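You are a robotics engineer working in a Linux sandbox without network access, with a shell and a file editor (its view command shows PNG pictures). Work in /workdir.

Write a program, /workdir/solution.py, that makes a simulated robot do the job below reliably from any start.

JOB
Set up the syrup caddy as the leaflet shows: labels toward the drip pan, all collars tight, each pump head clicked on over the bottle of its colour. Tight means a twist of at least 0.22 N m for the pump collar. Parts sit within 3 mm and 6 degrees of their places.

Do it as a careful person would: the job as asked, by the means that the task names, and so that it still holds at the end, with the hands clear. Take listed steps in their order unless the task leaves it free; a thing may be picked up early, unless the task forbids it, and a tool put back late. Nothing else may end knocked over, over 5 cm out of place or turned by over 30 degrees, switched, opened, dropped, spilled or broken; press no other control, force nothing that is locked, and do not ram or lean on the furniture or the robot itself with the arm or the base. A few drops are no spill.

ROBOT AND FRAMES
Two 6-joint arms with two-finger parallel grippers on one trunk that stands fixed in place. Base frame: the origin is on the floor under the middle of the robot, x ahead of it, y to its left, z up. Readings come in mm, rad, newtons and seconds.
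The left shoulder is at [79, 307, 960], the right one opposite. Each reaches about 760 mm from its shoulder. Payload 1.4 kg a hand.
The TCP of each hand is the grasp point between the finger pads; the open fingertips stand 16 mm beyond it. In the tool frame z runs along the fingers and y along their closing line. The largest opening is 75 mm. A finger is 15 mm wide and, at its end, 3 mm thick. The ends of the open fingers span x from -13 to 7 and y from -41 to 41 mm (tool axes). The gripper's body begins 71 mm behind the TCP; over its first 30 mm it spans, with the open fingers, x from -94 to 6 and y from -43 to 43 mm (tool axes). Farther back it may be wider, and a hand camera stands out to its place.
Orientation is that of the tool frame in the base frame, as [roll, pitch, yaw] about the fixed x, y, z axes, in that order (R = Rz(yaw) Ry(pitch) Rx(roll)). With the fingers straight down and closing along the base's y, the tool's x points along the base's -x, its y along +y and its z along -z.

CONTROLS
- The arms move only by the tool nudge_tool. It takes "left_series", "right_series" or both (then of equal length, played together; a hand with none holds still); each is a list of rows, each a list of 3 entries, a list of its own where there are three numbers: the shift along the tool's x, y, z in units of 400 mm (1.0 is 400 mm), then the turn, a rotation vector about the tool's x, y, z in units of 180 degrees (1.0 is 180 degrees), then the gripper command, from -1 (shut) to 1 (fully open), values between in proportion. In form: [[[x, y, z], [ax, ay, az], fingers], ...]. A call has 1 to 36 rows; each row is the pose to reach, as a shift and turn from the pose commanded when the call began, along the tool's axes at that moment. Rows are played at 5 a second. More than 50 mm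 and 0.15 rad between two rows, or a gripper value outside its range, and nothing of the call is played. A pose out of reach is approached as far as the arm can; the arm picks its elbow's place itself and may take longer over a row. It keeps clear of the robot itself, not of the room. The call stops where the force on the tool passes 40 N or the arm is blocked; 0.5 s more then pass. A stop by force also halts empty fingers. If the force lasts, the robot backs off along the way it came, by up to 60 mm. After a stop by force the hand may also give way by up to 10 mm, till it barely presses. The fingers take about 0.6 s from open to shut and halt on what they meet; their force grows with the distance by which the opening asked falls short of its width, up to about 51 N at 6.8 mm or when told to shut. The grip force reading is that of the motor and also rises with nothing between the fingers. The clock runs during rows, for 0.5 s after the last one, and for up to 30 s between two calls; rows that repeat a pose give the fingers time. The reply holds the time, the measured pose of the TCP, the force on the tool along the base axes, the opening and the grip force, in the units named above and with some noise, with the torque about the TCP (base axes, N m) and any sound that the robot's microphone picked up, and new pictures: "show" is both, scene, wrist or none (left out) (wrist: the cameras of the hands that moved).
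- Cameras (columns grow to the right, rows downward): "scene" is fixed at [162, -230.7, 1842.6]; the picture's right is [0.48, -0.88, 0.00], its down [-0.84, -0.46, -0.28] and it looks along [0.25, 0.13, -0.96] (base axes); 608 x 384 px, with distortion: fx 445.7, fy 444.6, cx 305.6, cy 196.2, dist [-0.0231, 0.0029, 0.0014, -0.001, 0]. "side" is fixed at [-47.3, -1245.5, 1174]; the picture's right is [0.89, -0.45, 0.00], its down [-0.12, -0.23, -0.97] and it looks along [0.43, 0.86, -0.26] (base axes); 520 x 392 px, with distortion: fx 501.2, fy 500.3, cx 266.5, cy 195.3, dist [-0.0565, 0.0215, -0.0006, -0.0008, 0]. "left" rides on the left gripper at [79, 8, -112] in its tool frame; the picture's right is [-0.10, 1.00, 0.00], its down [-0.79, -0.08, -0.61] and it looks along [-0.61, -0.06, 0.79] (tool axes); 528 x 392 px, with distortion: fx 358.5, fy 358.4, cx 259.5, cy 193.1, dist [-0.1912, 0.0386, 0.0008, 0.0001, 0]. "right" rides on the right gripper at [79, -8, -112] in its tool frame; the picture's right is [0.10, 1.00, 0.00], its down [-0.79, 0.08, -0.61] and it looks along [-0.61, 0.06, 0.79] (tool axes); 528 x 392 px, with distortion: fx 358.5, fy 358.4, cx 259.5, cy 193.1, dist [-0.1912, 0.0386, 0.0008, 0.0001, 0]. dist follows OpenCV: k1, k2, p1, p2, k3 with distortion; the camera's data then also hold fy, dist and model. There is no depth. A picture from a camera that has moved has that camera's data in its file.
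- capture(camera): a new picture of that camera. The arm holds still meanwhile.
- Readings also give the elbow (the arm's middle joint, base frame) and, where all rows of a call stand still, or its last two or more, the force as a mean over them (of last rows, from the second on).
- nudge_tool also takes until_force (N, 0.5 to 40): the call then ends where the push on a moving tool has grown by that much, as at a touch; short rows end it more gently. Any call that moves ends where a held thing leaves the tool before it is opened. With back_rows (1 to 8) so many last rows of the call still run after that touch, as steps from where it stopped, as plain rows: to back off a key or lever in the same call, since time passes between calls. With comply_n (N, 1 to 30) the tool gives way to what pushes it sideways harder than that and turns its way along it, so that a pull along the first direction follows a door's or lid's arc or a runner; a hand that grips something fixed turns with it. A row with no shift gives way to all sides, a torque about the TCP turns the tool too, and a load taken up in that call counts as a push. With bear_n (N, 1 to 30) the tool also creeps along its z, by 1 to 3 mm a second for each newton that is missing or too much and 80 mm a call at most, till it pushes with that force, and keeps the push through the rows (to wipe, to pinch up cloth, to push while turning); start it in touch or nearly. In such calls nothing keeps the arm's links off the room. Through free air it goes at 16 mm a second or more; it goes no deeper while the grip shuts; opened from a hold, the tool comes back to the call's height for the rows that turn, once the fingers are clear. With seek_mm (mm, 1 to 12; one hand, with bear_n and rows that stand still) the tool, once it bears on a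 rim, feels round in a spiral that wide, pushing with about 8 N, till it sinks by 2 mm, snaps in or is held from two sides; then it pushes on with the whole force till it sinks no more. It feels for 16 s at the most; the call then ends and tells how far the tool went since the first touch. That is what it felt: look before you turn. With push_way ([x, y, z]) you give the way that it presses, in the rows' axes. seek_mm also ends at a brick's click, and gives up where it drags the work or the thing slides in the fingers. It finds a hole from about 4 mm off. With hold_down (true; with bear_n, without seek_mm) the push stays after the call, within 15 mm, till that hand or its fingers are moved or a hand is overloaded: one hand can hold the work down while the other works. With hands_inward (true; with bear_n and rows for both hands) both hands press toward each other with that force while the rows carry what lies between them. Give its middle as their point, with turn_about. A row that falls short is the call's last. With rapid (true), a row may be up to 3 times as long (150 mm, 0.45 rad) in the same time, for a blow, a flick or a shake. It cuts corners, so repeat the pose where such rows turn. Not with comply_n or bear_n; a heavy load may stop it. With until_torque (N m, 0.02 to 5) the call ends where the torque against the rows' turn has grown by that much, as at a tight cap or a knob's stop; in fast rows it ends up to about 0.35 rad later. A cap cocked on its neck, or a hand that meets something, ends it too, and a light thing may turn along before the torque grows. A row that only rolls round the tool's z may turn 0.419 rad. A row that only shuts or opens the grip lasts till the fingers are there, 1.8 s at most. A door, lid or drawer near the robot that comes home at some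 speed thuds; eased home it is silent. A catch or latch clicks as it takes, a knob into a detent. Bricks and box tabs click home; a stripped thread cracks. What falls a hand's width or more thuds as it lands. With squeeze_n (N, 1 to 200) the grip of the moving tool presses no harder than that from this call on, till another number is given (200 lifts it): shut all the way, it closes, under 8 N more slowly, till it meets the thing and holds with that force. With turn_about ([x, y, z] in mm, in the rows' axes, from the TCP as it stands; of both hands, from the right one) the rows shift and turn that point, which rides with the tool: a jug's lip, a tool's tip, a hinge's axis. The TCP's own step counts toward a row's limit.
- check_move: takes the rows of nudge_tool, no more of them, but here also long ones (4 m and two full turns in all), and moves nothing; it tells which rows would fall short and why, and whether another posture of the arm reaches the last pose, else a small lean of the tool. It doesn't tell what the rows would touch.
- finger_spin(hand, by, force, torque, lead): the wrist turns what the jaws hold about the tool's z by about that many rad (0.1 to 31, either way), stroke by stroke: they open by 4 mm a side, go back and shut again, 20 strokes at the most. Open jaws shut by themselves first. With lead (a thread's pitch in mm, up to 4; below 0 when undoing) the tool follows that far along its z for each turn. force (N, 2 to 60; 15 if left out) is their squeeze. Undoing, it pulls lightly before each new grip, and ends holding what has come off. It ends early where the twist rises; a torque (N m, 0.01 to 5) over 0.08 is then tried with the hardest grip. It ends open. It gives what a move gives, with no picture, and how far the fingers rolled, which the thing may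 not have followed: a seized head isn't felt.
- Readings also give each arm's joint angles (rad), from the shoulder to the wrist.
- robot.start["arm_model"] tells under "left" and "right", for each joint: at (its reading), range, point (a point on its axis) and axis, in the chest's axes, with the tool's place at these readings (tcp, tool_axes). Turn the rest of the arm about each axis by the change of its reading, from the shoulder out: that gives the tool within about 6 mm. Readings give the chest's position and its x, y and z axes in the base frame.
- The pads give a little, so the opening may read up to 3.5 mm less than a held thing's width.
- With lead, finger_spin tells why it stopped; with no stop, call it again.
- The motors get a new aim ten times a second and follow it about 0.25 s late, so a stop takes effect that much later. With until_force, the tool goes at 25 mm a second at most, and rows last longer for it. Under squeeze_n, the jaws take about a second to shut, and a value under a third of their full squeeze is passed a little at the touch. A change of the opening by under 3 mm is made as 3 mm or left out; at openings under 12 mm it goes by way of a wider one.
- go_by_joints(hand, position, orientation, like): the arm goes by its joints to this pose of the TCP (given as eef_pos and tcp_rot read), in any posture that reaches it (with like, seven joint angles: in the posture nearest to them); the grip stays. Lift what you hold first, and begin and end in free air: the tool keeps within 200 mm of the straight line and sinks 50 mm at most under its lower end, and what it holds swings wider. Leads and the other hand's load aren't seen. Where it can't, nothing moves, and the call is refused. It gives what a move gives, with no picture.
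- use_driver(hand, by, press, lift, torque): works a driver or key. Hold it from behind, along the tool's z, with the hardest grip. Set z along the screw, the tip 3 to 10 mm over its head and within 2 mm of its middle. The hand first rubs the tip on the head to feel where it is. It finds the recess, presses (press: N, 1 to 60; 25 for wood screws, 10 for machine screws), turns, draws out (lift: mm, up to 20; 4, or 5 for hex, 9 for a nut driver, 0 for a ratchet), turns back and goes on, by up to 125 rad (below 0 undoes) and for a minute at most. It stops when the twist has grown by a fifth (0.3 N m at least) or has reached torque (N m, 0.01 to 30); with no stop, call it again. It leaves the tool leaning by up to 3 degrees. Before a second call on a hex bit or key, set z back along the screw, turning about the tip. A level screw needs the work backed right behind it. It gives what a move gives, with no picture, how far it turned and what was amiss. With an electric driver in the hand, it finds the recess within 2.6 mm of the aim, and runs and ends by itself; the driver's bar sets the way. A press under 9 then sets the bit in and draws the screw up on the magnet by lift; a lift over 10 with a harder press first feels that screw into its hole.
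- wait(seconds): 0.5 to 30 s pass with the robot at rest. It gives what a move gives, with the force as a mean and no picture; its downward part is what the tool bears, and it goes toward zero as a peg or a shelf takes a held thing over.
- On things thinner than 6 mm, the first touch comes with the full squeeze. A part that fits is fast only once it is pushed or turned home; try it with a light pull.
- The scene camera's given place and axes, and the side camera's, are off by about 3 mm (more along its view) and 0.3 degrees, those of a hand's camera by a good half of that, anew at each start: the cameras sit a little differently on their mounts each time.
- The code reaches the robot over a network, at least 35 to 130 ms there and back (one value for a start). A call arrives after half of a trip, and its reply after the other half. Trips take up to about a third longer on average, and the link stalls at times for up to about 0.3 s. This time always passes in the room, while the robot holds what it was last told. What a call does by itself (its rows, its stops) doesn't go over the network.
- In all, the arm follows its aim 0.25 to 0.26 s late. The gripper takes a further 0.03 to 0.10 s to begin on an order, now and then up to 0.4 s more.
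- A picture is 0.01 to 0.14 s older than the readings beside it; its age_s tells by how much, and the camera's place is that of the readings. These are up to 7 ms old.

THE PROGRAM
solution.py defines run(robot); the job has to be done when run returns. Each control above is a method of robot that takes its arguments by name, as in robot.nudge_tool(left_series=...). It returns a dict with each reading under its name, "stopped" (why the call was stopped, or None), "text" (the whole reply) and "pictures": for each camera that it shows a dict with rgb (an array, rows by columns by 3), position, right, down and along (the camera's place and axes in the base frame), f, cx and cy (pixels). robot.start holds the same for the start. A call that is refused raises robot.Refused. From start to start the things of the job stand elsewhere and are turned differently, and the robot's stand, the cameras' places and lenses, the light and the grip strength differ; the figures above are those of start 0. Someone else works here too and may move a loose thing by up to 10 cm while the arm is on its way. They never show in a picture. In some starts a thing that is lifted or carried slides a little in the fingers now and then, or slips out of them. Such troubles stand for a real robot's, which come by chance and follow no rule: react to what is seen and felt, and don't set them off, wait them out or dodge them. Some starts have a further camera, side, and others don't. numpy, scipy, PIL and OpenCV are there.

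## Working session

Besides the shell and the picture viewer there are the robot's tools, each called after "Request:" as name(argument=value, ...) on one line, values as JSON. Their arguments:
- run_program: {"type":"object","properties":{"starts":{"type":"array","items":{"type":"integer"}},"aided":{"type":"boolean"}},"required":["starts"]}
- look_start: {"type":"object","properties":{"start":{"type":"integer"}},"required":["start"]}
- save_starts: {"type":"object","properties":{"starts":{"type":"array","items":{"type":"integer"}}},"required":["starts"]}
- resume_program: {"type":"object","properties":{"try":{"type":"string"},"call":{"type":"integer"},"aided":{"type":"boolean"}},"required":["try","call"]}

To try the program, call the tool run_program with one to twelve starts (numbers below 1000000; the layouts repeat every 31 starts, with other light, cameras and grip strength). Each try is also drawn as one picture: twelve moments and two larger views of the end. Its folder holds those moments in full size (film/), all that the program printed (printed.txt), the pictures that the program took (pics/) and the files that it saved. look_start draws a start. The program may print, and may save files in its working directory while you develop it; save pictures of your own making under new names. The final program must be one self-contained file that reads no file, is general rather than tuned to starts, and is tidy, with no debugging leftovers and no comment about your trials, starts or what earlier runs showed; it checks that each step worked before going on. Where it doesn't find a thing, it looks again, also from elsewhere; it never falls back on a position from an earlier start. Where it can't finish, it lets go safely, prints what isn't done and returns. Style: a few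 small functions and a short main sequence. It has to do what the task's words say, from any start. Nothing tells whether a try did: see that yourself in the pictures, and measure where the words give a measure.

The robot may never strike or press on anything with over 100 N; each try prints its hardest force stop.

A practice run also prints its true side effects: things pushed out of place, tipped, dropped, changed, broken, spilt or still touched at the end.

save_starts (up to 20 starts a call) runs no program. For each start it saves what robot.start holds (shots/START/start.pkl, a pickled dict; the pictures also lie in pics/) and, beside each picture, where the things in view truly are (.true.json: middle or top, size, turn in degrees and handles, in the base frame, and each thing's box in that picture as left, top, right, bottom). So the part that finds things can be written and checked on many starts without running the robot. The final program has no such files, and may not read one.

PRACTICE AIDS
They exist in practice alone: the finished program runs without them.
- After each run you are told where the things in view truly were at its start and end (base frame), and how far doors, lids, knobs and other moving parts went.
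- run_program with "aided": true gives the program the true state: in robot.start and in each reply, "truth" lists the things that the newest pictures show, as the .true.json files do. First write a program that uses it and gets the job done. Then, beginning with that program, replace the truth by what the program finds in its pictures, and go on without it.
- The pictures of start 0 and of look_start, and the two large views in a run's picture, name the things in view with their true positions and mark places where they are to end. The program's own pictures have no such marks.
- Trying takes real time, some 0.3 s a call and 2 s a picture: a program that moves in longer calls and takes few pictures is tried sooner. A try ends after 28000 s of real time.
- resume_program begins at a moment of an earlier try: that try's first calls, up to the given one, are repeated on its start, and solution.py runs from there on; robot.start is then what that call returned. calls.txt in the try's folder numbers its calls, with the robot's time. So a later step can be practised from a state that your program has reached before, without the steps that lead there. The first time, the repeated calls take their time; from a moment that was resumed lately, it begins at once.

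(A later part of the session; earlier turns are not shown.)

```bash
cd /workdir && cat src/a_geometry.py src/b_shapes.py src/c_belief.py
```

```text
"""Sets up the syrup caddy: drip pan, bottles, pumps, collars and heads, in the leaflet's order.

Shape models of the parts are fitted to the pictures. One Kalman filter holds the poses of the parts
together with the errors of the arms and cameras. Lengths are in mm, angles in rad.
"""
import cv2
import numpy as np
from numpy.linalg import inv, norm
from scipy.spatial.transform import Rotation

TABLE = 740.0
UP = np.array([0.0, 0.0, 1.0])
DEG = np.pi / 180


# ---------------------------------------------------------------- poses

def pose(turn=None, place=(0, 0, 0)):
    T = np.eye(4)
    T[:3, 3] = place
    if turn is not None:
        T[:3, :3] = turn
    return T


def rot(vector):
    return cv2.Rodrigues(np.asarray(vector, float))[0]


def twist(x):
    return pose(rot(x[3:]), x[:3])


def untwist(T):
    return np.r_[T[:3, 3], Rotation.from_matrix(T[:3, :3]).as_rotvec()]


def flat(x=0.0, y=0.0, z=0.0, yaw=0.0):
    return pose(rot(UP * yaw), (x, y, z))


def yaw_of(T):
    return np.arctan2(-T[0, 1], T[1, 1])


def wrap(angle):
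    return (angle + np.pi) % (2 * np.pi) - np.pi


def carry(T, points):
    return points @ T[:3, :3].T + T[:3, 3]


def unit(v):
    return v / np.maximum(norm(v, axis=-1, keepdims=True), 1e-9)


def adjoint(T):
    """Takes a small twist in the frame T to the parent frame."""
    R = T[:3, :3]
    return np.block([[R, np.cross(T[:3, 3], R.T).T], [np.zeros((3, 3)), R]])


def between(A, B, step, turn):
    """Evenly spaced poses after A up to B, no farther apart than step and turn."""
    d = untwist(inv(A) @ B)
    n = int(np.ceil(max(norm(d[:3]) / step, norm(d[3:]) / turn, 1e-6)))
    return [A @ twist(d * k / n) for k in range(1, n + 1)]


def pointing(place, yaw, tilt):
    """A tool pose whose fingers lean from straight down toward the heading yaw."""
    return pose(rot(UP * yaw) @ rot([0, -tilt, 0]) @ np.diag([-1.0, 1.0, -1.0]), place)


# ---------------------------------------------------------------- the arms' kinematics

SIDES = {"left": 1, "right": -1}
LOW = np.array([-2.583, -1.536, 0.45, -1.536, 0.035, -2.059])
HIGH = np.array([3.019, 2.059, 3.054, 1.536, 3.107, 2.059])
REST = np.array([0, 0, 1, 1, 1, 0]) * np.pi / 2
JOINT_PLACES = np.array([[60, 300, 920], [80, 300, 960], [80, 300, 1224],
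                         [325, 300, 1284], [325, 300, 1210], [325, 300, 1175]], float)


def forward(s, q):
    """The tool's pose and the joints' screws (6 x 6, base frame) for the arm on side s."""
    axes = np.array([[0, 0, -s], [0, 1, 0], [0, 1, 0], [0, 1, 0], [s, 0, 0], [0, 0, s]], float)
    T, places, ways = np.eye(4), [], []
    for place, axis, angle in zip(JOINT_PLACES * [1, s, 1], axes, q - REST):
        places.append(carry(T, place))
        ways.append(T[:3, :3] @ axis)
        R = rot(axis * angle)
        T = T @ pose(R, place - R @ place)
    return T @ pointing((281, 300 * s, 1043.7), 0, 0), np.c_[np.cross(places, ways), ways].T


def inverse(s, T):
    """The joint angles for a tool pose; out of reach, the elbow's angle falls below its range."""
    x, z = T[:3, 0], T[:3, 2]
    wrist = T[:3, 3] - 44 * x - 166.3 * z - [60, 300 * s, 960]
    heading = np.arctan2(wrist[1], wrist[0])
    out = np.array([np.cos(heading), np.sin(heading), 0])
    pitch = np.arctan2(-z @ out, -z[2])
    lean = np.arcsin(np.clip(z[1] * out[0] - z[0] * out[1], -1, 1))
    far, high = np.hypot(*wrist[:2]) - 20 + 74 * np.sin(pitch), wrist[2] + 74 * np.cos(pitch)
    upper, lower = 264, np.hypot(245, 60)
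    bend = np.arccos(np.clip((far ** 2 + high ** 2 - upper ** 2 - lower ** 2) / (2 * upper * lower), -1, 1))
    q2 = np.arctan2(far, high) - np.arctan2(lower * np.sin(bend), upper + lower * np.cos(bend))
    q3 = bend + np.arctan2(60, 245)
    ahead = out * np.cos(pitch) - UP * np.sin(pitch)
    roll = np.arctan2(np.linalg.det([ahead, x, z]), -ahead @ x)
    return np.array([-s * heading, q2, q3, pitch + np.pi - q2 - q3, s * lean + np.pi / 2, s * roll])


def slack(s, T):
    """How far the joints stay from their limits at a tool pose."""
    q = inverse(s, T)
    return min((q - LOW).min(), (HIGH - q).min())


# ---------------------------------------------------------------- shapes of the parts

def box(x, y, z0, z1, a, b, corner=0.0, fillet=0.0):
    """An upright prism about (x, y) with half widths a and b."""
    return x, y, z0, z1, a, b, corner, fillet


def rod(z0, z1, radius, fillet=0.0):
    return box(0, 0, z0, z1, radius, radius, radius, fillet)


def line(a, b, radius=0.0):
    """Edge samples: place, direction and the radius by which the edge is rounded."""
    a, b = np.array(a, float), np.array(b, float)
    n = max(2, int(norm(b - a)))
    return np.c_[a + np.outer((np.arange(n) + 0.5) / n, b - a), np.tile(unit(b - a), (n, 1)), np.full(n, radius)]


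def ring(x, y, z, a, b, corner=0.0, radius=0.0):
    parts = []
    for k in range(4):
        p, q = (a - corner, b - corner) if k % 2 == 0 else (b - corner, a - corner)
        n = int(corner * np.pi / 2)
        t = (np.arange(n) + 0.5) / max(n, 1) * np.pi / 2
        c, s = np.cos(t), np.sin(t)
        E = np.c_[p + corner * c, q + corner * s, 0 * t, -s, c, 0 * t, np.full(n, radius)]
        if q > 0.5:
            E = np.vstack([line((p + corner, -q, 0), (p + corner, q, 0), radius), E])
        T = flat(x, y, z, k * np.pi / 2)
        parts.append(np.c_[carry(T, E[:, :3]), E[:, 3:6] @ T[:3, :3].T, E[:, 6]])
    return np.vstack(parts)


def edges_of(x, y, z0, z1, a, b, corner, fillet):
    corners = sorted({(x + i * (a - corner), y + j * (b - corner)) for i in (-1, 1) for j in (-1, 1)})
    rings = [ring(x, y, z, a - fillet, b - fillet, corner - fillet, fillet) for z in (z0 + fillet, z1 - fillet)]
    return np.vstack(rings + [line((*c, z0 + fillet), (*c, z1 - fillet), corner) for c in corners])


def panel(y, x, z0, z1):
    corners = [(x, y, z0), (-x, y, z0), (-x, y, z1), (x, y, z1)]
    return np.vstack([line(corners[i - 1], corners[i]) for i in range(4)])


class Shape:
    def __init__(self, solids, marks=(), plain=(), keep=None):
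        """The edges of the solids and the marks show in pictures; plain solids only take up room."""
        self.solids = np.array([*solids, *plain], float)
        self.edges = np.vstack([edges_of(*s) for s in solids] + list(marks))
        if keep:
            self.edges = self.edges[keep(*self.edges[:, :3].T)]
        x, y, z0, z1, a, b = self.solids.T[:6]
        low, high = np.c_[x - a, y - b, z0].min(0), np.c_[x + a, y + b, z1].max(0)
        self.middle, self.radius = (low + high) / 2, norm(high - low) / 2

    def distance(self, points):
        """Signed distance of points from the surface."""
        nearest = np.inf
        for x, y, z0, z1, a, b, corner, fillet in self.solids:
            u, v = np.abs(points[..., 0] - x) - a + corner, np.abs(points[..., 1] - y) - b + corner
            u = np.hypot(np.maximum(u, 0), np.maximum(v, 0)) + np.minimum(np.maximum(u, v), 0) - corner + fillet
            v = np.abs(points[..., 2] - (z0 + z1) / 2) - (z1 - z0) / 2 + fillet
            d = np.hypot(np.maximum(u, 0), np.maximum(v, 0)) + np.minimum(np.maximum(u, v), 0) - fillet
            nearest = np.minimum(nearest, d)
        return nearest

    def hides(self, points, eye):
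        ways = unit(eye - points)
        along = ((self.middle - points) * ways).sum(1)
        near = norm(points + ways * np.maximum(along, 0)[:, None] - self.middle, axis=1) < self.radius
        first = np.maximum(along - self.radius, 0)[near, None]
        steps = first + np.linspace(0, 1, 40) ** 1.6 * (along[near, None] + self.radius - first)
        near[near] = self.distance(points[near, None] + ways[near, None] * steps[..., None]).min(1) < -0.4
        return near

    def outline(self, eye, every):
        """Places and directions of the edges and silhouettes that the eye sees."""
        E = self.edges[::every]
        across = unit(np.cross(E[:, 3:6], E[:, :3] - eye))
        round_ = E[:, 6] > 0
        E, across = np.vstack([E, E[round_]]), np.vstack([across, -across[round_]])
        points = E[:, :3] + across * E[:, 6:]
        real = (E[:, 6] == 0) | (self.distance(points + 0.5 * across) > 0.48)
        real[real] = ~self.hides(points[real], eye)
        return points[real], E[real, 3:6]


POCKETS = {"yellow": (-78, 28, 12), "red": (0, 28, 12), "blue": (78, 28, 12)}
RECESS = (0, -38, 12)
SHAPES = {
    "caddy": Shape([box(0, 28, 19, 42, 120, 37), box(0, 0, 0, 19, 120, 65)],
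                   [ring(x, y, 42, 24, 24) for x, y, _ in POCKETS.values()]
                   + [ring(0, -38, 19, 101.5, 20.6), panel(-9.2, 55, 26.9, 40.2)],
                   [box(0, 28, 0, 42, 120, 37)], lambda x, y, z: (z > 4) & ((y < -8.9) | (abs(z - 19) > 0.1))),
    "pan": Shape([box(0, 0, 0, 18, 100, 20, 4)], keep=lambda x, y, z: z > 1),
    "bottle": Shape([box(0, 0, 0, 105.5, 23, 23, 4, 4), rod(105.5, 109, 15.3), rod(109, 126, 12.7)],
                    [ring(0, 0, 126, 9, 9, 9)]),
    "rack": Shape([box(0, 0, 94, 112, 95, 17.3), box(0, 0, 0, 5, 95, 35)],
                  plain=[box(x, 0, 0, 94, 7, 17.3) for x in (-88, 88)], keep=lambda x, y, z: z > 2),
    "pump": Shape([rod(100, 102.4, 12), rod(102.4, 122, 7), rod(122, 134, 4.05)], plain=[rod(0, 100, 3)]),
    "collar": Shape([rod(0, 15.5, 17.75)], [ring(0, 0, 15.5, 7.2, 7.2, 7.2)]),
    "head": Shape([rod(19, 25, 13.5, 1.5), rod(0, 19, 11.2)], [line((0, -15, 21), (0, -38, 21), 3.2)],
                  [box(0, -26, 17.8, 24.2, 3.2, 16, 3.2, 3.2)]),
}


# ---------------------------------------------------------------- what is known, and how well

class Belief:
    """A Kalman filter over slots of six numbers each."""

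    def __init__(self, slots=30):
        self.x, self.P = np.zeros(6 * slots), np.zeros((6 * slots, 6 * slots))
        self.free = [slice(6 * k, 6 * k + 6) for k in range(slots)]

    def slot(self, spread):
        slot = self.free.pop()
        self.fade(slot, spread, 0)
        return slot

    def fade(self, slot, spread, keep):
        """Keeps that share of what is known of a slot; the rest falls back to zero with that spread."""
        self.x[slot] *= keep
        self.P[slot] *= keep
        self.P[:, slot] *= keep
        self.loosen(slot, np.multiply(spread, np.sqrt(1 - keep ** 2)))

    def loosen(self, slot, spread):
        self.P[slot, slot] += np.diag(np.square(spread))

    def update(self, G, info, pull):
        """Takes in a measurement of G x, given by its information matrix and vector."""
        PG = self.P @ G.T
        gain = PG @ inv(np.eye(6) + info @ G @ PG)
        self.x += gain @ pull
        self.P -= gain @ info @ PG.T
        self.P = (self.P + self.P.T) / 2


def spread(place, height, lean, yaw):
    return np.array([place, place, height, lean, lean, yaw])


class Frame:
    """A frame whose pose on its parent (or in the base frame) is estimated."""

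    def __init__(self, belief, T, doubt, parent=None):
        self.belief, self.slot, self.guess, self.parent = belief, belief.slot(doubt), T, parent

    def put(self, T, doubt, parent=None):
        self.guess, self.parent = T, parent
        self.belief.fade(self.slot, doubt, 0)

    def local(self):
        return self.guess @ twist(self.belief.x[self.slot])

    def pose(self):
        return self.parent.pose() @ self.local() if self.parent else self.local()

    def jacobian(self):
        J = self.parent.jacobian() if self.parent else np.zeros((6, len(self.belief.x)))
        J[:, self.slot] += adjoint(self.pose())
        return J

    def relative(self, other):
        """The pose in another frame, and how a small twist of it depends on the belief."""
        T = self.pose()
        return inv(other.pose()) @ T, adjoint(inv(T)) @ (self.jacobian() - other.jacobian())


class Thing(Frame):
    def __init__(self, belief, kind, colour, T, doubt, parent=None):
        super().__init__(belief, T, doubt, parent)
        self.kind, self.colour, self.shape = kind, colour, SHAPES[kind]
        self.name = f"{colour} {kind}" if colour else kind


# ---------------------------------------------------------------- measuring in pictures

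FINGER = np.array([[7, 0, 16], [7, 3, 16], [-5, 0, 16], [-5, 3, 16], [7, 0, -62], [7, 26, -50], [7, 25, -70],
                   [-52, 0, -34], [-52, 14, -34], [-62, 0, -62]], float)


def sample(image, uv):
    uv = uv.astype(np.float32)
    return cv2.remap(image, uv[..., 0], uv[..., 1], cv2.INTER_LINEAR, borderMode=cv2.BORDER_REPLICATE)


def blur(image, sigma):
    return cv2.GaussianBlur(image, (0, 0), sigma)


def camera_pose(data):
    return pose(Rotation.from_matrix(np.c_[data["right"], data["down"], data["along"]]).as_matrix(), data["position"])


class Picture:
    def __init__(self, data, camera, opening=None):
        """A picture from the camera's frame; a hand's picture has the fingers in it at that opening."""
        self.data, self.camera = data, camera
        self.light = blur((data["rgb"].astype(np.float32) / 255 + 0.01) ** 2.2, 0.7)
        self.gain = 26 / (blur(self.light.mean(2), 4) + 0.006) ** 0.7
        self.clear = np.zeros(self.gain.shape, np.uint8)
        self.clear[3:-3, 3:-3] = 1
        if opening is not None:
            self.mask_fingers(opening)
        gx, gy = (cv2.Sobel(self.light, -1, k, 1 - k) * self.gain[..., None] / 8 for k in (1, 0))
        xx, xy, yy = (blur((a * b).sum(2), 0.6) for a, b in ((gx, gx), (gx, gy), (gy, gy)))
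        self.grain = np.dstack([xx - yy, 2 * xy]) * (self.clear / (xx + yy + 2.5))[..., None]

    def mask_fingers(self, opening):
        hand = np.zeros_like(self.clear)
        hand[int(self.data["cy"] + 105):] = 1
        for s in (-1, 1):
            uv = self.pixels(carry(inv(self.camera.local()), (FINGER + [0, opening / 2, 0]) * [1, s, 1]))
            cv2.fillConvexPoly(hand, cv2.convexHull(uv.astype(np.int32)), 1)
        self.clear[cv2.dilate(hand, np.ones((11, 11))) > 0] = 0

    def pixels(self, points):
        """Where points, given in the camera's frame, show."""
        d = self.data
        k1, k2, p1, p2, k3 = d["dist"]
        depth = np.maximum(points[..., 2], 1.0)
        x, y = points[..., 0] / depth, points[..., 1] / depth
        r = np.minimum(x * x + y * y, 1.6)
        g = 1 + r * (k1 + r * (k2 + r * k3))
        return np.stack([d["f"] * (x * g + 2 * p1 * x * y + p2 * (r + 2 * x * x)) + d["cx"],
                         d["fy"] * (y * g + p1 * (r + 2 * y * y) + 2 * p2 * x * y) + d["cy"]], -1)

    def read(self, image, uv):
        """The nearest pixels' values; outside the picture, those of its border."""
        h, w = self.clear.shape
        return image[np.clip(uv[..., 1] + 0.5, 0, h - 1).astype(int), np.clip(uv[..., 0] + 0.5, 0, w - 1).astype(int)]

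    def shows(self, T, points, others):
        """Which points of the frame T lie in the picture with nothing else before them."""
        seen = self.read(self.clear, self.pixels(carry(T, points))) > 0
        for shape, place in others:
            back = inv(place)
            seen[seen] = ~shape.hides(carry(back @ T, points[seen]), back[:3, 3])
        return seen

    def trace(self, shape, T, others, gap=2.0):
        """The shape's visible outline at the pose T in the camera's frame, about every gap pixels."""
        every = max(1, int(gap * norm(carry(T, shape.middle)) / self.data["f"] + 0.5))
        points, ways = shape.outline(inv(T)[:3, 3], every)
        seen = self.shows(T, points, others)
        points, ways = points[seen], ways[seen]
        uv = self.pixels(carry(T, points))
        along = unit(self.pixels(carry(T, points + 0.2 * ways)) - uv)
        flow = np.stack([(self.pixels(carry(T @ twist(d), points)) - uv) / d.sum()
                         for d in np.diag(spread(0.1, 0.1, 1e-3, 1e-3))], -1)
        return uv, along[:, ::-1] * [-1, 1], flow, seen.mean() if len(seen) else 0

    def agreement(self, grain, uv, across):
        """From 0 for clutter toward 1 where the picture's edges run as the outline does."""
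        g = self.read(grain, uv)
        return (g[..., 0] @ (across[:, 0] ** 2 - across[:, 1] ** 2) + g[..., 1] @ (2 * across.prod(1))) / len(across)

    def nearest_edges(self, uv, across, reach):
        """For each outline point, the offset of the likeliest edge across it and a weight."""
        s = np.arange(-reach - 1, reach + 1.01, 0.5)
        path = uv[:, None] + across[:, None] * s[:, None]
        along = across[:, None, ::-1] * [-1, 1]
        v = sum(sample(self.light, path + k * along) for k in (-1, 0, 1)) / 3
        g = norm(v[:, 2:] - v[:, :-2], axis=2) * self.read(self.gain, uv)[:, None]
        a, b, c = g[:, :-2], g[:, 1:-1], g[:, 2:]
        score = ((b >= a) & (b > c) & (b > 1.2)) * np.sqrt(b) * np.exp(-(s[2:-2] / reach) ** 2)
        best = np.arange(len(uv)), score.argmax(1)
        a, b, c = a[best], b[best], c[best]
        return s[2:-2][best[1]] + 0.25 * (a - c) / np.minimum(a - 2 * b + c, -1e-6), (score[best] > 0) * b / (b + 4)


def search(picture, uv, across, flow, prior):
    """The twist, within the prior's doubt, that lays the outline best on the picture's edges."""
    every = 1 + len(uv) // 130
    uv, across, flow = uv[::every], across[::every], flow[::every]
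    motion = np.einsum("nai,naj->ij", flow, flow) / len(uv)
    doubt = np.sqrt(np.trace(motion @ prior))
    rng, stiff, best = np.random.default_rng(0), inv(prior), np.zeros((1, 6))
    for size, count, sigma, keep in ((1e3, int(min(300 + 30 * doubt ** 2, 12000)), min(doubt / 2, 2.5), 30),
                                     (2.0, 1500, 1.2, 8), (0.8, 400, 0.5, 1)):
        root = np.linalg.cholesky(inv(stiff / 1.7 + motion / size ** 2))
        tries = np.vstack([best, best[rng.integers(len(best), size=count)] + rng.normal(size=(count, 6)) @ root.T])
        moved = uv + (tries @ flow.reshape(-1, 6).T).reshape(len(tries), -1, 2)
        score = picture.agreement(blur(picture.grain, max(sigma, 0.5)), moved, across)
        best = tries[np.argsort(0.004 * ((tries @ stiff) * tries).sum(1) - score)[:keep]]
    return best[0]


def fit(picture, shape, T, prior, others=()):
    """Fits a shape near the pose T (camera's frame); gives the twist, its information and the agreement."""
    uv, across, flow, _ = picture.trace(shape, T, others)
    if len(uv) < 14:
        return None
    x, stiff = search(picture, uv, across, flow, prior), inv(prior)
    for reach in (3, 2, 1.5):
        uv, across, flow, share = picture.trace(shape, T @ twist(x), others)
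        if len(uv) < 14:
            return None
        offset, weight = picture.nearest_edges(uv, across, reach)
        H = np.einsum("na,nai->ni", across, flow)
        offset = offset + H @ x
        for _ in range(5):
            w = weight / (1 + ((offset - H @ x) * 3 / reach) ** 2) ** 2 / (0.5 + len(uv) / 300)
            info, pull = H.T @ (H * w[:, None]), H.T @ (w * offset)
            x = np.linalg.solve(info + stiff, pull)
    quality = picture.agreement(picture.grain, uv, across)
    return x, info, pull, quality, share


def measure(picture, thing, things, least=0.3):
    """Corrects the belief by what the picture shows of a thing. Gives the agreement, None if out of view."""
    belief, back = thing.belief, inv(picture.camera.pose())
    T, G = thing.relative(picture.camera)
    floor = np.diag(spread(0.15, 0.15, 0.002, 0.002) ** 2)
    others = [(t.shape, back @ t.pose()) for t in things if t is not thing]
    found = fit(picture, thing.shape, T, G @ belief.P @ G.T + floor, others)
    if found is None or found[4] < (0.1 if thing.kind == "caddy" else 0.3):
        return None
    _, info, pull, quality, _ = found
    if quality > least:
        soften = inv(np.eye(6) + info @ floor)
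        belief.update(G, soften @ info, soften @ pull)
    return quality
```

```bash
cd /workdir && cat src/d_arm.py src/e_plan.py src/f_cell.py src/g_steps.py
```

```text
# ---------------------------------------------------------------- an arm

TIP = np.array([1.0, 0.0, 16.0])
STIFFNESS = np.array([80, 80, 80, 10, 10, 10]) * 1000.0
FRICTION = np.array([5, 13, 11, 8, 9, 7]) / 1000
BACKLASH = np.array([3.6, 0.8, 0.3, 0.2, 1.3, 1.2]) / 1000
WEIGHT = {"bottle": 2.2, "pan": 0.8}
WOBBLE = np.array([1.5, 1.2, 1.2, 2, 2, 2]) / 1000


class Interrupted(Exception):
    """The robot stopped a move before its end."""


class Arm:
    """Moves one arm by true poses: the readings are corrected by the estimated errors of its joints."""

    def __init__(self, robot, side, belief):
        self.robot, self.side, self.s, self.belief = robot, side, SIDES[side], belief
        self.foot = Frame(belief, flat(60, 300 * self.s, 920), spread(3, 3, 0.007, 0.004))
        self.zero = belief.slot([0.012, 0.012, 0.012, 0.05, 0.04, 0.05])
        self.wobble = belief.slot(WOBBLE)
        self.q, self.play, self.grip, self.held = None, np.zeros(6), 1.0, None
        self.note(robot.start)
        self.command, self.bias = self.reading, np.zeros(6)
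        mount = inv(self.reading) @ camera_pose(robot.start["pictures"][side])
        self.camera = Frame(belief, mount, spread(1.5, 3, 0.0025, 0.0025), self)

    def note(self, reply):
        self.reply, self.opening = reply, reply[f"{self.side}_width"]
        turn = Rotation.from_euler("xyz", reply[f"{self.side}_tcp_rot"]).as_matrix()
        self.reading = pose(turn, reply[f"{self.side}_eef_pos"])
        q = inverse(self.s, self.reading)
        if self.q is not None:
            self.play = np.clip(self.play - (q - self.q), -BACKLASH, BACKLASH)
            moved = np.abs(q - self.q)
            self.belief.fade(self.wobble, WOBBLE, np.exp(-moved.max() / 0.3 - 0.15 * min(moved.max() / 0.005, 1)))
        self.q = q

    def error(self, q):
        """What the joints' true angles have over their readings."""
        sag = [0, 0.003 * (0.6 + np.sin(q[1])), 0.005, 0, 0, 0]
        return self.belief.x[self.zero] + self.belief.x[self.wobble] + sag

    def mounting(self):
        return self.foot.pose() @ inv(self.foot.guess)

    def pose(self):
        return self.mounting() @ forward(self.s, self.q + self.play + self.error(self.q))[0]

    def jacobian(self):
        J, screws = self.foot.jacobian(), forward(self.s, self.q + self.error(self.q))[1]
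        J[:, self.zero] = J[:, self.wobble] = screws
        return J

    def angles(self, T):
        """The readings that the joints have at a true pose."""
        q = inverse(self.s, inv(self.mounting()) @ T)
        return q - self.error(q)

    def picture(self):
        data = self.robot.capture(camera=self.side)["pictures"][self.side]
        return Picture(data, self.camera, self.opening)

    def send(self, poses, grip=None, **options):
        """Plays commanded poses, as the robot reckons them."""
        self.grip = self.grip if grip is None else grip
        path = [self.command]
        for T in poses:
            path += between(path[-1], T, 48, 0.145)
        for k in range(1, len(path), 36):
            steps = [untwist(inv(self.command) @ T) for T in path[k:k + 36]]
            rows = [[list(d[:3] / 400), list(d[3:] / np.pi), float(self.grip)] for d in steps]
            self.note(self.robot.nudge_tool(**{f"{self.side}_series": rows}, **options))
            self.command = path[k:k + 36][-1]
            if self.reply["stopped"]:
                why = self.reply["stopped"]
                self.resume()
                raise Interrupted(why)

    def resume(self):
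        """Makes the pose that the arm has reached the commanded one."""
        self.command = self.reading
        angles = Rotation.from_matrix(self.command[:3, :3]).as_euler("xyz")
        self.note(self.robot.go_by_joints(hand=self.side, position=list(self.command[:3, 3]), orientation=list(angles)))

    def aim(self, T, extra=0.0):
        """The command that brings the tool and its load to a true pose, with extra on the joints."""
        if self.held:
            extra = extra + self.spring(T, UP * WEIGHT.get(self.held.kind, 0))
        return forward(self.s, self.angles(T) + self.bias + extra)[0]

    def spring(self, T, force=(0, 0, 0), torque=(0, 0, 0)):
        """The joint offsets that make the finger tips press so, in N and N m along the base's axes."""
        screws = forward(self.s, self.angles(T))[1]
        return screws.T @ np.r_[force, np.cross(carry(T, TIP), force) + np.multiply(torque, 1000)] / STIFFNESS

    def effort(self, point):
        """The force (N) and the torque about a point (N m) that the joints' lag behind the command stands for."""
        lag = inverse(self.s, self.command) - self.q - self.bias
        wrench = np.linalg.solve(forward(self.s, self.q + self.error(self.q))[1].T, STIFFNESS * lag)
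        return wrench[:3], (wrench[3:] - np.cross(point, wrench[:3])) / 1000

    def glide(self, poses, step=30.0, grip=None, **options):
        """Goes through true poses along straight lines."""
        rows, last = [], self.command
        for T in poses:
            rows += between(last, self.aim(T), step, step / 280) + [self.aim(T)]
            last = rows[-1]
        self.send(rows, grip, **options)

    def shake(self, T, extra=0.0, size=1.0):
        """Rows that work the joints free of their friction about a pose."""
        return [self.aim(T, extra + size * FRICTION * a) for a in (1.2, -1, 0.8, -0.6, 0.4, -0.2, 0)]

    def creep(self, A, B, step=1.5, extra=0.0):
        """Goes slowly and straight between true poses; a tremble keeps the joints' friction from bending the way."""
        path = between(A, B, step, 0.02)
        rows = [self.aim(T, extra + FRICTION * (-1) ** (len(path) - k)) for k, T in enumerate(path)]
        self.send(rows + self.shake(B, extra))

    def miss(self, T, point):
        return carry(T, point) - carry(self.pose(), point)

    def settle(self, T, point=TIP, within=1.0, tries=4):
        """Brings a point of the tool's frame to where it is at the pose T."""
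        for _ in range(tries):
            self.send(between(self.command, self.aim(T), 8, 0.04)[:-1] + self.shake(T))
            if norm(self.miss(T, point) * [1, 1, 0.5]) < within:
                break
            self.bias = np.clip(self.bias + 0.5 * (self.angles(T) - self.q - self.play), -0.03, 0.03)

    def fingers(self, opening, **options):
        self.send([self.command] * 2, min(opening / 37.5 - 1, 1), **options)


# ---------------------------------------------------------------- planning

FINGER_BALLS = np.array([[4, 1.5, 14, 2], [-2, 1.5, 14, 2], [3, 3, 2, 3], [-13, 3, 2, 3], [2, 4, -10, 4],
                         [-23, 4, -10, 4], [-1, 7, -25, 7], [-33, 7, -25, 7], [-4, 10, -42, 10], [-24, 10, -42, 10],
                         [-46, 10, -42, 10], [-6, 12, -58, 12], [-30, 12, -58, 12], [-60, 12, -60, 12],
                         [-84, 12, -66, 12]], float)
HAND_BALLS = np.array([[x, y, -84, 16] for x in (-10, -44, -78) for y in (-32, 0, 32)]
                      + [[-44, 0, z, 42] for z in (-120, -160, -200, -240)]
                      + [[79, 0, -112, 25], [45, 0, -112, 12], [15, 0, -112, 12]], float)
TIP_HEIGHT = {"pan": 11, "bottle": 68, "pump": 107, "collar": 4.5, "head": 11}
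GRIP_WIDTH = {"pan": 40, "bottle": 46, "pump": 14, "collar": 35.5, "head": 27}
GRIP_ROOM = {"pan": 16, "bottle": 20, "pump": 18, "collar": 16, "head": 16}
TURNS = {"pan": 2, "bottle": 1, "pump": 24, "collar": 24, "head": 1}
WAY_IN = {"pan": 20, "bottle": 38, "pump": 108, "collar": 32, "head": 22}


def hand_balls(opening):
    """Balls (x, y, z, radius) that fill the hand, in the tool's frame."""
    finger = FINGER_BALLS + [0, opening / 2, 0, 0]
    return np.vstack([finger, finger * [1, -1, 1, 1], HAND_BALLS])


def load_balls(thing, T):
    """Balls that fill a thing which has the pose T in the tool's frame."""
    balls = []
    for x, y, z0, z1, a, b, _, _ in thing.shape.solids:
        r = min(a, b, (z1 - z0) / 2, 8)
        spans = [np.linspace(m - h + r, m + h - r, int((h - r) / 8 + 1.8)) for m, h in
                 ((x, a), (y, b), ((z0 + z1) / 2, (z1 - z0) / 2))]
        grid = np.stack(np.meshgrid(*spans), -1).reshape(-1, 3)
        balls.append(np.c_[carry(T, grid), np.full(len(grid), r)])
    return np.vstack(balls)


def clearance(obstacles, poses, balls, most=40.0):
    """For each tool pose, the least gap between the balls and the obstacles (shape, pose)."""
    points = np.stack([carry(T, balls[:, :3]) for T in poses])
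    gaps = np.full(points.shape[:2], most)
    radii = np.broadcast_to(balls[:, 3], gaps.shape)
    for shape, T in obstacles:
        local = carry(inv(T), points)
        near = norm(local - shape.middle, axis=-1) < shape.radius + radii + most
        if near.any():
            gaps[near] = np.minimum(gaps[near], shape.distance(local[near]) - radii[near])
    return gaps.min(1)


def by_tip(place, yaw, tilt):
    """The tool pose that has the finger tips at a place."""
    return pointing(place, yaw, tilt) @ pose(None, -TIP)


def shifted(T, by):
    return pose(None, by) @ T


def backed_off(T, by):
    """The tool pose drawn back and up."""
    return shifted(T, by * unit(0.4 * UP - T[:3, 2]))


def grasps(kind):
    """The tool poses, in a part's frame, in which it can be held."""
    yaws = {"bottle": (0, 90, 180, 270), "head": (90, 270, 60, 120, 240, 300)}.get(kind, (0,))
    shifts = (0, -20, 20, -40, 40) if kind == "pan" else (0,)
    return [by_tip((x, 0, TIP_HEIGHT[kind]), yaw * DEG, tilt * DEG)
            for tilt in range(0, 55, 5) for yaw in yaws for x in shifts]


GRASPS = {kind: grasps(kind) for kind in TIP_HEIGHT}


def awkwardness(grasp):
    """A cost for steep leans and for grips off the middle."""
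    return (np.arccos(min(-grasp[2, 2], 1)) - 0.2) ** 2 * 2 + norm(carry(grasp, TIP)[:2]) / 40


def strain(s, poses):
    """A cost that grows toward the ends of the arm's reach."""
    least = min(slack(s, T) for T in poses)
    return 0.25 / least if least > 0.1 else np.inf


def stance(s, thing, grasp, place, rise, obstacles, opening):
    """The cheapest way (cost, pose of the part) to hold a part at a place and draw it up by rise."""
    turns = TURNS[thing.kind]
    places = [place @ flat(yaw=2 * np.pi * k / turns) for k in range(turns)]
    costs = [strain(s, [P @ grasp, shifted(P @ grasp, UP * rise), backed_off(P @ grasp, 55)]) for P in places]
    best = np.inf, None
    for k in np.argsort(costs):
        if costs[k] >= best[0]:
            break
        T = places[k] @ grasp
        path = [T, shifted(T, UP * rise / 2), backed_off(T, 25), backed_off(T, 55)]
        gap = clearance(obstacles, path, hand_balls(opening)).min()
        if gap > 0.5 and costs[k] + 4 / (gap + 1) < best[0]:
            best = costs[k] + 4 / (gap + 1), places[k]
    return best


# ---------------------------------------------------------------- the robot at the table

TABLE_TOP = Shape([box(600, 0, TABLE - 100, TABLE, 500, 900)])
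LEAFLET = Shape([box(0, 0, 0, 280, 10, 260)])


class Failed(Exception):
    """A step did not work."""


class Cell:
    def __init__(self, robot):
        self.robot, self.belief, self.things = robot, Belief(), []
        self.arms = [Arm(robot, side, self.belief) for side in SIDES]
        self.active = None

    def all(self, kind):
        return [t for t in self.things if t.kind == kind]

    def obstacles(self, *without):
        found = [(t.shape, t.pose()) for t in self.things if t not in without]
        for caddy in self.all("caddy"):
            found.append((LEAFLET, pose(rot([0, 0.25, 0]), caddy.pose()[:3, 3] + [160, -80, 0])))
        return found + [(TABLE_TOP, np.eye(4))]

    def look(self, arm):
        """Takes a hand picture and measures everything in it."""
        picture = arm.picture()
        return {thing: measure(picture, thing, self.things) for thing in self.things}

    def route(self, arm, goal):
        """Poses through which the hand and its load get to the goal with room to spare."""
        start, balls = arm.pose(), hand_balls(arm.opening)
        if arm.held:
            balls = np.vstack([balls, load_balls(arm.held, arm.held.local())])
        obstacles = self.obstacles(arm.held)
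        ends = clearance(obstacles, [start, goal], balls)

        def leg(A, B):
            path = between(A, B, 12, 0.06)
            if min(slack(arm.s, T) for T in path[::2]) < min(0.06, slack(arm.s, start) - 0.01):
                return np.inf
            places = np.array([T[:3, 3] for T in path])
            need = np.minimum(22, np.minimum(*[gap - 2 + 0.25 * norm(places - T[:3, 3], axis=1)
                                               for gap, T in zip(ends, (start, goal))]))
            return len(path) + 30 * max(0, (need - clearance(obstacles, path, balls)).max())

        def raised(T):
            inward = unit(np.r_[[60, 300 * arm.s] - T[:2, 3], 0])
            ways = [shifted(T, UP * up + inward * back) for up in (0, 40, 80, 130, 190) for back in (0, 60, 130)]
            return [W for W in ways if slack(arm.s, W) > 0.06]

        direct = leg(start, goal)
        if direct <= len(between(start, goal, 12, 0.06)):
            return [goal]
        outs = sorted(((leg(start, A), A) for A in raised(start)), key=lambda v: v[0])
        ins = sorted(((leg(B, goal), B) for B in raised(goal)), key=lambda v: v[0])
        homes = [flat(330, 230 * arm.s, z, -0.25 * arm.s - yaw_of(goal)) @ pose(goal[:3, :3]) for z in (960, 1030)]
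        best = direct, [goal]
        for a, A in outs:
            for b, B in ins:
                for via in [[]] + [[H] for H in homes]:
                    stops = [A] + via + [B]
                    if a + b + sum(norm(P[:3, 3] - Q[:3, 3]) / 12 for P, Q in zip(stops, stops[1:])) < best[0] - 3:
                        cost = a + b + sum(leg(P, Q) for P, Q in zip(stops, stops[1:]))
                        best = min(best, (cost, stops + [goal]), key=lambda v: v[0])
        if best[0] > 400:
            raise Failed("no free way for the hand")
        return best[1]

    def park(self, arm):
        arm.glide(self.route(arm, pointing((200, 480 * arm.s, 1010), 50 * DEG * arm.s, 0)), 45)

    def travel(self, arm, goal, opening=None):
        if self.active not in (None, arm):
            self.park(self.active)
        self.active = arm
        if opening is not None and abs(opening - arm.opening) > 2:
            arm.fingers(opening)
        arm.bias *= 0.5
        arm.glide(self.route(arm, goal), 25 if arm.held else 40)

    def holds(self, thing, place, rise, room, options=None):
        """The ways (cost, arm, grasp, pose of the part) to hold a part at a place, the cheapest first."""
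        obstacles, found = self.obstacles(thing), []
        for arm, k in options or [(arm, k) for arm in self.arms for k in range(len(GRASPS[thing.kind]))]:
            grasp = GRASPS[thing.kind][k]
            cost, turned = stance(arm.s, thing, grasp, place, rise, obstacles, GRIP_WIDTH[thing.kind] + room)
            if turned is not None:
                found.append((cost + awkwardness(grasp), arm, k, turned))
        return sorted(found, key=lambda v: v[0])

    def free_spots(self, thing):
        """Places on the table, between the parts, where one can be set down for a new grip."""
        grid = np.array([[x, y, TABLE + 10] for x in range(280, 500, 20) for y in range(-260, 261, 20)], float)
        room = np.min([shape.distance(carry(inv(T), grid)) for shape, T in self.obstacles(thing)[:-1]], axis=0)
        cost = np.abs(grid[:, 0] - 380) + 0.5 * np.abs(grid[:, 1]) - 3 * np.minimum(room, 80)
        cost[(room < thing.shape.solids[:, 4:6].max() + 20) | ~self.on_table(grid)] = np.inf
        spots = []
        while len(spots) < 5 and cost.min() < np.inf:
            spots.append(grid[cost.argmin()])
            cost[norm(grid - spots[-1], axis=1) < 60] = np.inf
        return spots

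    def on_table(self, points):
        return points[:, 0] > min(t.guess[0, 3] for t in self.things if t.parent is None)

    def next_move(self, thing, goal):
        """Arm, grasp and the part's poses at both ends; the last is a spot on the way where one grip won't do."""
        kind = thing.kind
        picks = self.holds(thing, thing.pose(), 108 if kind == "pump" else 25, GRIP_ROOM[kind])
        puts = self.holds(thing, goal, WAY_IN[kind], 3 if kind == "pan" else 8)
        plans = [(a + b, arm, k, P, Q, True) for a, arm, k, P in picks for b, other, j, Q in puts
                 if (other, j) == (arm, k)]
        if kind != "pump" and picks and puts and min([p[0] for p in plans] + [99]) > picks[0][0] + puts[0][0] + 3:
            firsts, seconds = ({(arm, k): (cost, P) for cost, arm, k, P in found[:24]} for found in (picks, puts))
            for x, y, _ in self.free_spots(thing):
                for yaw in np.arange(0, 360 if TURNS[kind] < 24 else 1, 30) * DEG:
                    spot = flat(x, y, TABLE, yaw)
                    again = [c + seconds[arm, k][0] for c, arm, k, _ in self.holds(thing, spot, 25, GRIP_ROOM[kind], seconds)]
                    for c, arm, k, Q in self.holds(thing, spot, 25, 14, firsts):
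                        cost = firsts[arm, k][0] + c + min(again + [30]) + 1
                        plans.append((cost, arm, k, firsts[arm, k][1], Q, False))
                if plans and min(p[0] for p in plans) < picks[0][0] + puts[0][0] + 4:
                    break
        if not plans:
            raise Failed(f"no way to reach the {thing.name} or its place")
        cost, arm, k, P, Q, last = min(plans, key=lambda v: v[0])
        return arm, GRASPS[kind][k], P, Q, last, cost


# ---------------------------------------------------------------- handling a part

SQUEEZE = {"pan": 30, "bottle": 40, "pump": 30, "collar": 30, "head": 40}


def line_up(cell, arm, target, point=TIP, within=1.0, tries=3):
    """Settles at the pose that target() gives, looking again until the pictures agree."""
    for _ in range(tries):
        arm.settle(target(), point, within)
        seen = cell.look(arm)
        if norm(arm.miss(target(), point)[:2]) < within:
            break
    return seen


def take_hold(arm, thing, turn):
    """Lets a gripped part ride on the hand: the pads have centred it and set it upright between them."""
    T = inv(arm.pose()) @ thing.pose() @ turn
    axis = unit(T[:3, 2] * [1, 0, 1])
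    T[:3, :3] = rot(np.cross(T[:3, 2], axis)) @ T[:3, :3]
    if thing.kind in ("pan", "bottle"):
        T = T @ flat(yaw=-((np.arctan2(-T[1, 0], T[1, 1]) * -1 + np.pi / 4) % (np.pi / 2) - np.pi / 4))
    T[1, 3] = 0
    thing.put(T, spread(1.5, 1.5, 0.015, 0.03), arm)
    arm.held = thing


def pick(cell, arm, thing, grasp, turned):
    turn = inv(thing.pose()) @ turned
    width = GRIP_WIDTH[thing.kind]

    def target():
        return thing.pose() @ turn @ grasp

    cell.travel(arm, backed_off(target(), 55), width + GRIP_ROOM[thing.kind])
    cell.look(arm)
    line_up(cell, arm, lambda: backed_off(target(), 28), within=2.0)
    arm.settle(target(), within=1.5)
    arm.fingers(0, squeeze_n=SQUEEZE[thing.kind])
    if not width - 6 < arm.opening < width + 3:
        raise Failed(f"the fingers missed the {thing.name}")
    take_hold(arm, thing, turn)
    cell.look(arm)
    arm.glide([shifted(arm.pose(), UP * (108 if thing.kind == "pump" else 25))], 10)
    cell.look(arm)


def let_go(cell, arm, parent, T, doubt, room=12):
    thing, arm.held = arm.held, None
    arm.fingers(arm.opening + room)
    thing.put(T, doubt, parent)
    arm.glide([backed_off(arm.pose(), 55)], 12)
    cell.look(arm)


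def set_down(cell, arm, spot):
    thing = arm.held
    T = spot @ inv(thing.local())
    cell.travel(arm, shifted(T, UP * 25))
    cell.look(arm)
    T = spot @ inv(thing.local())
    arm.settle(shifted(T, UP * 4), within=3)
    arm.settle(shifted(T, UP * -3), within=9)
    P = thing.pose()
    let_go(cell, arm, None, flat(*P[:2, 3], TABLE, yaw_of(P)), spread(2, 0.3, 0.002, 0.04), 16)


def fetch(cell, thing, goal):
    """Gets a part into a grip in which it can be put at the goal; gives the arm and the turn it will have there."""
    for _ in range(4):
        arm, grasp, turned, end, last, _ = cell.next_move(thing, goal())
        say('move', thing.name, arm.side, last, 'tilt', np.degrees(np.arccos(-grasp[2, 2])).round(), 'yaws', np.degrees([yaw_of(turned @ grasp), yaw_of(end @ grasp)]).round(), end[:3, 3].round())
        turn = inv(goal()) @ end
        pick(cell, arm, thing, grasp, turned)
        if last:
            return arm, turn
        set_down(cell, arm, end)
    raise Failed(f"no grip found for the {thing.name}")
```

```bash
cd /workdir && cat dbg.py e8.py mk.sh load.py common.py
```

```text
import pickle,os
LOG=[]
def tpose(t):
    T=flat(*t['centre'][:2],t['foot_top_z'][0],np.radians(t['yaw']))
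    return T@flat(0,14.5,0) if 'head' in t['name'] else T
KINDS={'syrup caddy':'caddy','steel drip pan':'pan','syrup bottle':'bottle','syrup pump':'pump','pump collar':'collar','pump head':'head','rack':'rack'}
def kind_of(t):
    for k,v in KINDS.items():
        if t['name'].endswith(k): return v,(t['name'].split()[0] if v in('bottle','head') else None)
    return None,None
def overlay(pic,things,k=1,quals=None):
    im=cv2.resize(np.ascontiguousarray(pic.data['rgb'][...,::-1]),None,fx=k,fy=k,interpolation=cv2.INTER_CUBIC)
    im[cv2.resize(pic.clear,None,fx=k,fy=k,interpolation=cv2.INTER_NEAREST)==0]//=2
    back=inv(pic.camera.pose())
    for t in things:
        uv=pic.trace(t.shape,back@t.pose(),[(o.shape,back@o.pose()) for o in things if o is not t],3)[0]
        for u,v in uv: cv2.circle(im,(int((u+.5)*k),int((v+.5)*k)),0,(0,255,0),-1)
        if len(uv) and quals and quals.get(t) is not None: cv2.putText(im,'%.2f'%quals[t],tuple(int(a) for a in uv.mean(0)*k),0,.4,(0,255,255),1)
    return im
class Spy:
    """wraps the robot: logs every call"""
    def __init__(s,robot):
        s.r=robot;s.start=robot.start;s.Refused=robot.Refused;s.n=0;s.truth=robot.start.get('truth',[]);s.clock=0
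    def __getattr__(s,name):
        def call(**kw):
            r=getattr(s.r,name)(**kw);s.n+=1
            if r.get('truth'): s.truth=r['truth']
            s.clock=r.get('clock',s.clock)
            extra=[l for l in r.get('text','').split('\n') if any(w in l.lower() for w in('sound','heard','click','thud','crack'))]
            if r.get('stopped') or extra: say('!!',name,r.get('stopped'),extra)
            s.text=r.get('text');return r
        return call
SPY=[None];OUT=[]
def say(*a):
    with np.printoptions(precision=1,suppress=True,linewidth=200):
        line=' '.join('%.2f'%v if isinstance(v,float) else str(v) for v in a)
    with open('say.txt','a') as f: f.write('[%d %.0fs] '%(SPY[0].n,SPY[0].clock)+line+'\n' if SPY[0] else line+'\n')
def true_of(t):
    c=[x for x in SPY[0].truth if kind_of(x)==(t.kind,t.colour) and 'size' in x]
    if not c: return None
    m=carry(t.pose(),np.array([0,-14.5*(t.kind=='head'),{'pump':67}.get(t.kind,t.shape.middle[2])]));x=min(c,key=lambda x:norm(x['centre']-m))
    return x,m
def report(t,tag=''):
    r=true_of(t)
    if r is None: return say(tag,t.name,'no truth')
    x,m=r;T=t.pose();say(tag,t.name,'true',x['centre'],'z',x['foot_top_z'],'yaw',x['yaw'],'tilt',x['tilt'],'| est-true',m-x['centre'],'yaw %.1f tilt %.1f'%(np.degrees(yaw_of(T)),np.degrees(np.arccos(min(1,T[2,2])))))
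def snapshot(c,arm,full=True):
    d=dict(side=arm.side,opening=arm.opening,tool=arm.pose(),cam=arm.camera.pose(),mount=arm.camera.local(),things=[(t.kind,t.colour,t.pose(),t is arm.held) for t in c.things])
    if full: d['S']=[(lambda G:G@c.belief.P@G.T)(t.relative(arm.camera)[1]) for t in c.things]
    return d
def spy_on(robot):
    SPY[0]=Spy(robot);look=Cell.look;os.makedirs('o',exist_ok=True);pic=Arm.picture;last=[None]
    def picture(a): last[0]=pic(a);return last[0]
    def look2(c,arm,*a,**k):
        pre=snapshot(c,arm);q=look(c,arm,*a,**k);pickle.dump(dict(pre=pre,post=snapshot(c,arm,False),data=last[0].data,truth=SPY[0].truth,q=[q.get(t) for t in c.things]),open('o/%04d.pkl'%SPY[0].n,'wb'))
        cv2.imwrite('o/%04d.jpg'%SPY[0].n,overlay(last[0],c.things,2,q),[1,85])
        if arm.held: report(arm.held,'  look q=%s w=%.1f'%(q.get(arm.held) and round(float(q[arm.held]),2),arm.opening))
        return q
    Arm.picture=picture;Cell.look=look2
    return SPY[0]
def aided_cell(robot):
    if len(robot.start.get('pictures',{}))<3:
        robot.start=dict(robot.wait(seconds=.5));robot.start['pictures']={k:robot.capture(camera=k)['pictures'][k] for k in('left','right','scene')}
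    c=Cell(robot)
    for a in c.arms: a.resume();c.park(a)
    tr=robot.capture(camera='scene')['truth'];rng=np.random.default_rng(0)
    for t in tr:
        k,col=kind_of(t)
        if k: c.things.append(Thing(c.belief,k,col,tpose(t),spread(3,.3,.002,.03) if t['foot_top_z'][0]<741 else spread(2,1,.01,.03)))
    c.things.sort(key=lambda t:list(SHAPES).index(t.kind))
    return c
def viewpoint(s,target,yaw,tilt,dist,up=18):
    T=pointing((0,0,0),yaw,tilt);a=(37.6-up)*DEG
    T[:3,3]=target-T[:3,:3]@(np.array([79,8*s,-112])+dist*np.array([-np.sin(a),0,np.cos(a)]));return T
def calibrate(c):
    C=c.all('caddy')[0].pose()[:3,3]
    for a in c.arms:
        h=np.arctan2(C[1]-300*a.s,C[0]-60)
        for dy in(0,-.7,.7):
            for tilt in np.arange(10,60,5)*DEG:
                T=viewpoint(a.s,C,h+dy,tilt,380)
                if slack(a.s,T)>.15: c.travel(a,T);c.look(a);break
        say(a.side,c.belief.x[a.zero]*1000)
def state(arm,tag):
    r=arm.reply;s=arm.side;say(tag,'tip',carry(arm.pose(),TIP),'lag',carry(arm.command,TIP)-carry(arm.reading,TIP),'F',r[s+'_ft_force'],'M',r[s+'_moment'],'w',arm.opening,r[s+'_gripper_force'])
def insert(cell,arm,seat,stages,low=np.zeros(3)):
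    thing=arm.held
    target=lambda h: seat()@flat(z=h)@inv(thing.local())
    cell.travel(arm,target(stages[0]+8));cell.look(arm)
    for h0,h1 in zip(stages,stages[1:]):
        line_up(cell,arm,lambda:target(h0),carry(thing.local(),low),.9,2)
        say('hover',h0,untwist(inv(seat())@thing.pose())*[1,1,1,57,57,57])
        arm.creep(target(h0),target(h1),1.5 if h0-h1<40 else 3);d=untwist(inv(seat())@thing.pose())*[1,1,1,57,57,57];say('down',h1,d);state(arm,'down');cell.look(arm)
def run(robot):
    robot=spy_on(robot);c=aided_cell(robot);caddy=c.all('caddy')[0];arm=c.arms[1];arms=c.arms;c.arms=[arm];calibrate(c);c.arms=arms
    b=c.all('bottle')[1];k=max(c.all('collar'),key=lambda t:t.pose()[2,3]);p=min(c.all('pump'),key=lambda t:norm(t.pose()[:2,3]-b.pose()[:2,3]))
    G=by_tip((0,0,4.5),0,20*DEG);at=lambda y:flat(*k.pose()[:3,3],y*DEG)@G
    c.travel(arm,backed_off(at(55),50),50);c.look(arm);done=False
    for stroke in range(10):
        arm.settle(at(55),within=1.5);arm.fingers(0,squeeze_n=30);say('grip',arm.opening);z=carry(arm.pose(),TIP)[2]
        last=at(55)
        for y in range(45,-36,-10):
            T=at(y);T[2,3]+=carry(arm.pose(),TIP)[2]-carry(T,TIP)[2]
            arm.creep(last,T,4,arm.spring(T,-3*UP));last=T
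            F,M=arm.effort(k.pose()[:3,3]);say('s',stroke,y,'yaw %.1f'%np.degrees(yaw_of(arm.pose())),'tip',carry(arm.pose(),TIP)-b.pose()[:3,3],'F',F,'M',M*100,arm.reply['right_moment'],arm.opening)
            if M[2]<-.25: 
                robot.capture(camera='right');report(k);report(b);report(caddy)
            if M[2]<-1.2: done=True;break
        arm.settle(arm.pose(),within=9);arm.fingers(48);k.put(k.pose(),spread(1,3,.01,.01));c.look(arm);report(k);report(p)
        if done: break
        arm.glide(between(arm.pose(),at(55),30,.3),20)
    arm.glide([backed_off(arm.pose(),55)],12)
    h=c.all('head')[1];P=flat(z=160)
    arm,turn=fetch(c,h,lambda:b.pose()@P)
    insert(c,arm,lambda:b.pose()@P,[5,-18])
    for f in (5,10,15,20,25,30):
        T=arm.pose();arm.send(arm.shake(T,arm.spring(T,-f*UP)));say(f,untwist(inv(b.pose())@h.pose())*[1,1,1,57,57,57],*arm.effort(carry(arm.pose(),TIP)));say(robot.text);c.look(arm)
    arm.settle(arm.pose(),within=9)
    let_go(c,arm,b,inv(b.pose())@h.pose(),spread(.7,4,.01,.03));report(h);report(k);report(p)
#!/bin/bash
# ./mk.sh eN.py : experiment build;  ./mk.sh : final build
if [ -n "$1" ]; then cat src/[a-y]*.py dbg.py $1 > solution.py; else cat src/*.py > solution.py; fi
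python3 -m py_compile solution.py && wc -l solution.py
import glob,sys
for f in sorted(glob.glob('/workdir/src/*.py')): exec(compile(open(f).read(),f,'exec'))
exec(open('/workdir/dbg.py').read())
from mont import mont
import common
np.set_printoptions(precision=2,suppress=True,linewidth=190)
import json,pickle,glob,numpy as np,cv2
def load(s): return pickle.load(open(f'/workdir/shots/{s}/start.pkl','rb'))
def truth(s):
    out=[]
    for f in sorted(glob.glob(f'/workdir/shots/{s}/pics/*.true.json')):
        for t in json.load(open(f))['things']:
            if not any(o['name']==t['name'] and np.allclose(o['centre'],t['centre'],atol=2) for o in out): out.append(t)
    return out
def project(cam,P):
    P=np.atleast_2d(np.asarray(P,float))-cam['position']
    x=P@cam['right'];y=P@cam['down'];z=P@cam['along']
    x=x/z;y=y/z;r2=x*x+y*y;k1,k2,p1,p2,k3=cam['dist']
    g=1+k1*r2+k2*r2*r2+k3*r2**3
    return np.c_[cam['f']*(x*g+2*p1*x*y+p2*(r2+2*x*x))+cam['cx'],cam['fy']*(y*g+p1*(r2+2*y*y)+2*p2*x*y)+cam['cy']]
def ortho(cam,z,x0=150,x1=900,y0=-650,y1=600,s=1.0):
    xs=np.arange(x1,x0,-s);ys=np.arange(y1,y0,-s)
    X,Y=np.meshgrid(xs,ys,indexing='ij')
    uv=project(cam,np.c_[X.ravel(),Y.ravel(),np.full(X.size,z)]).astype(np.float32).reshape(*X.shape,2)
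    return cv2.remap(cam['rgb'],uv[...,0],uv[...,1],cv2.INTER_CUBIC)
def grid(im,x0,y0,x1,y1,k,step=20):
    c=cv2.resize(im[y0:y1,x0:x1],None,fx=k,fy=k,interpolation=cv2.INTER_CUBIC)
    for x in range((x0+step-1)//step*step,x1,step):
        X=int((x-x0+.5)*k);cv2.line(c,(X,0),(X,8),(0,255,255),1);cv2.putText(c,str(x),(X-12,20),0,0.4,(0,255,255),1)
    for y in range((y0+step-1)//step*step,y1,step):
        Y=int((y-y0+.5)*k);cv2.line(c,(0,Y),(8,Y),(0,255,255),1);cv2.putText(c,str(y),(10,Y+4),0,0.4,(0,255,255),1)
    return c
```

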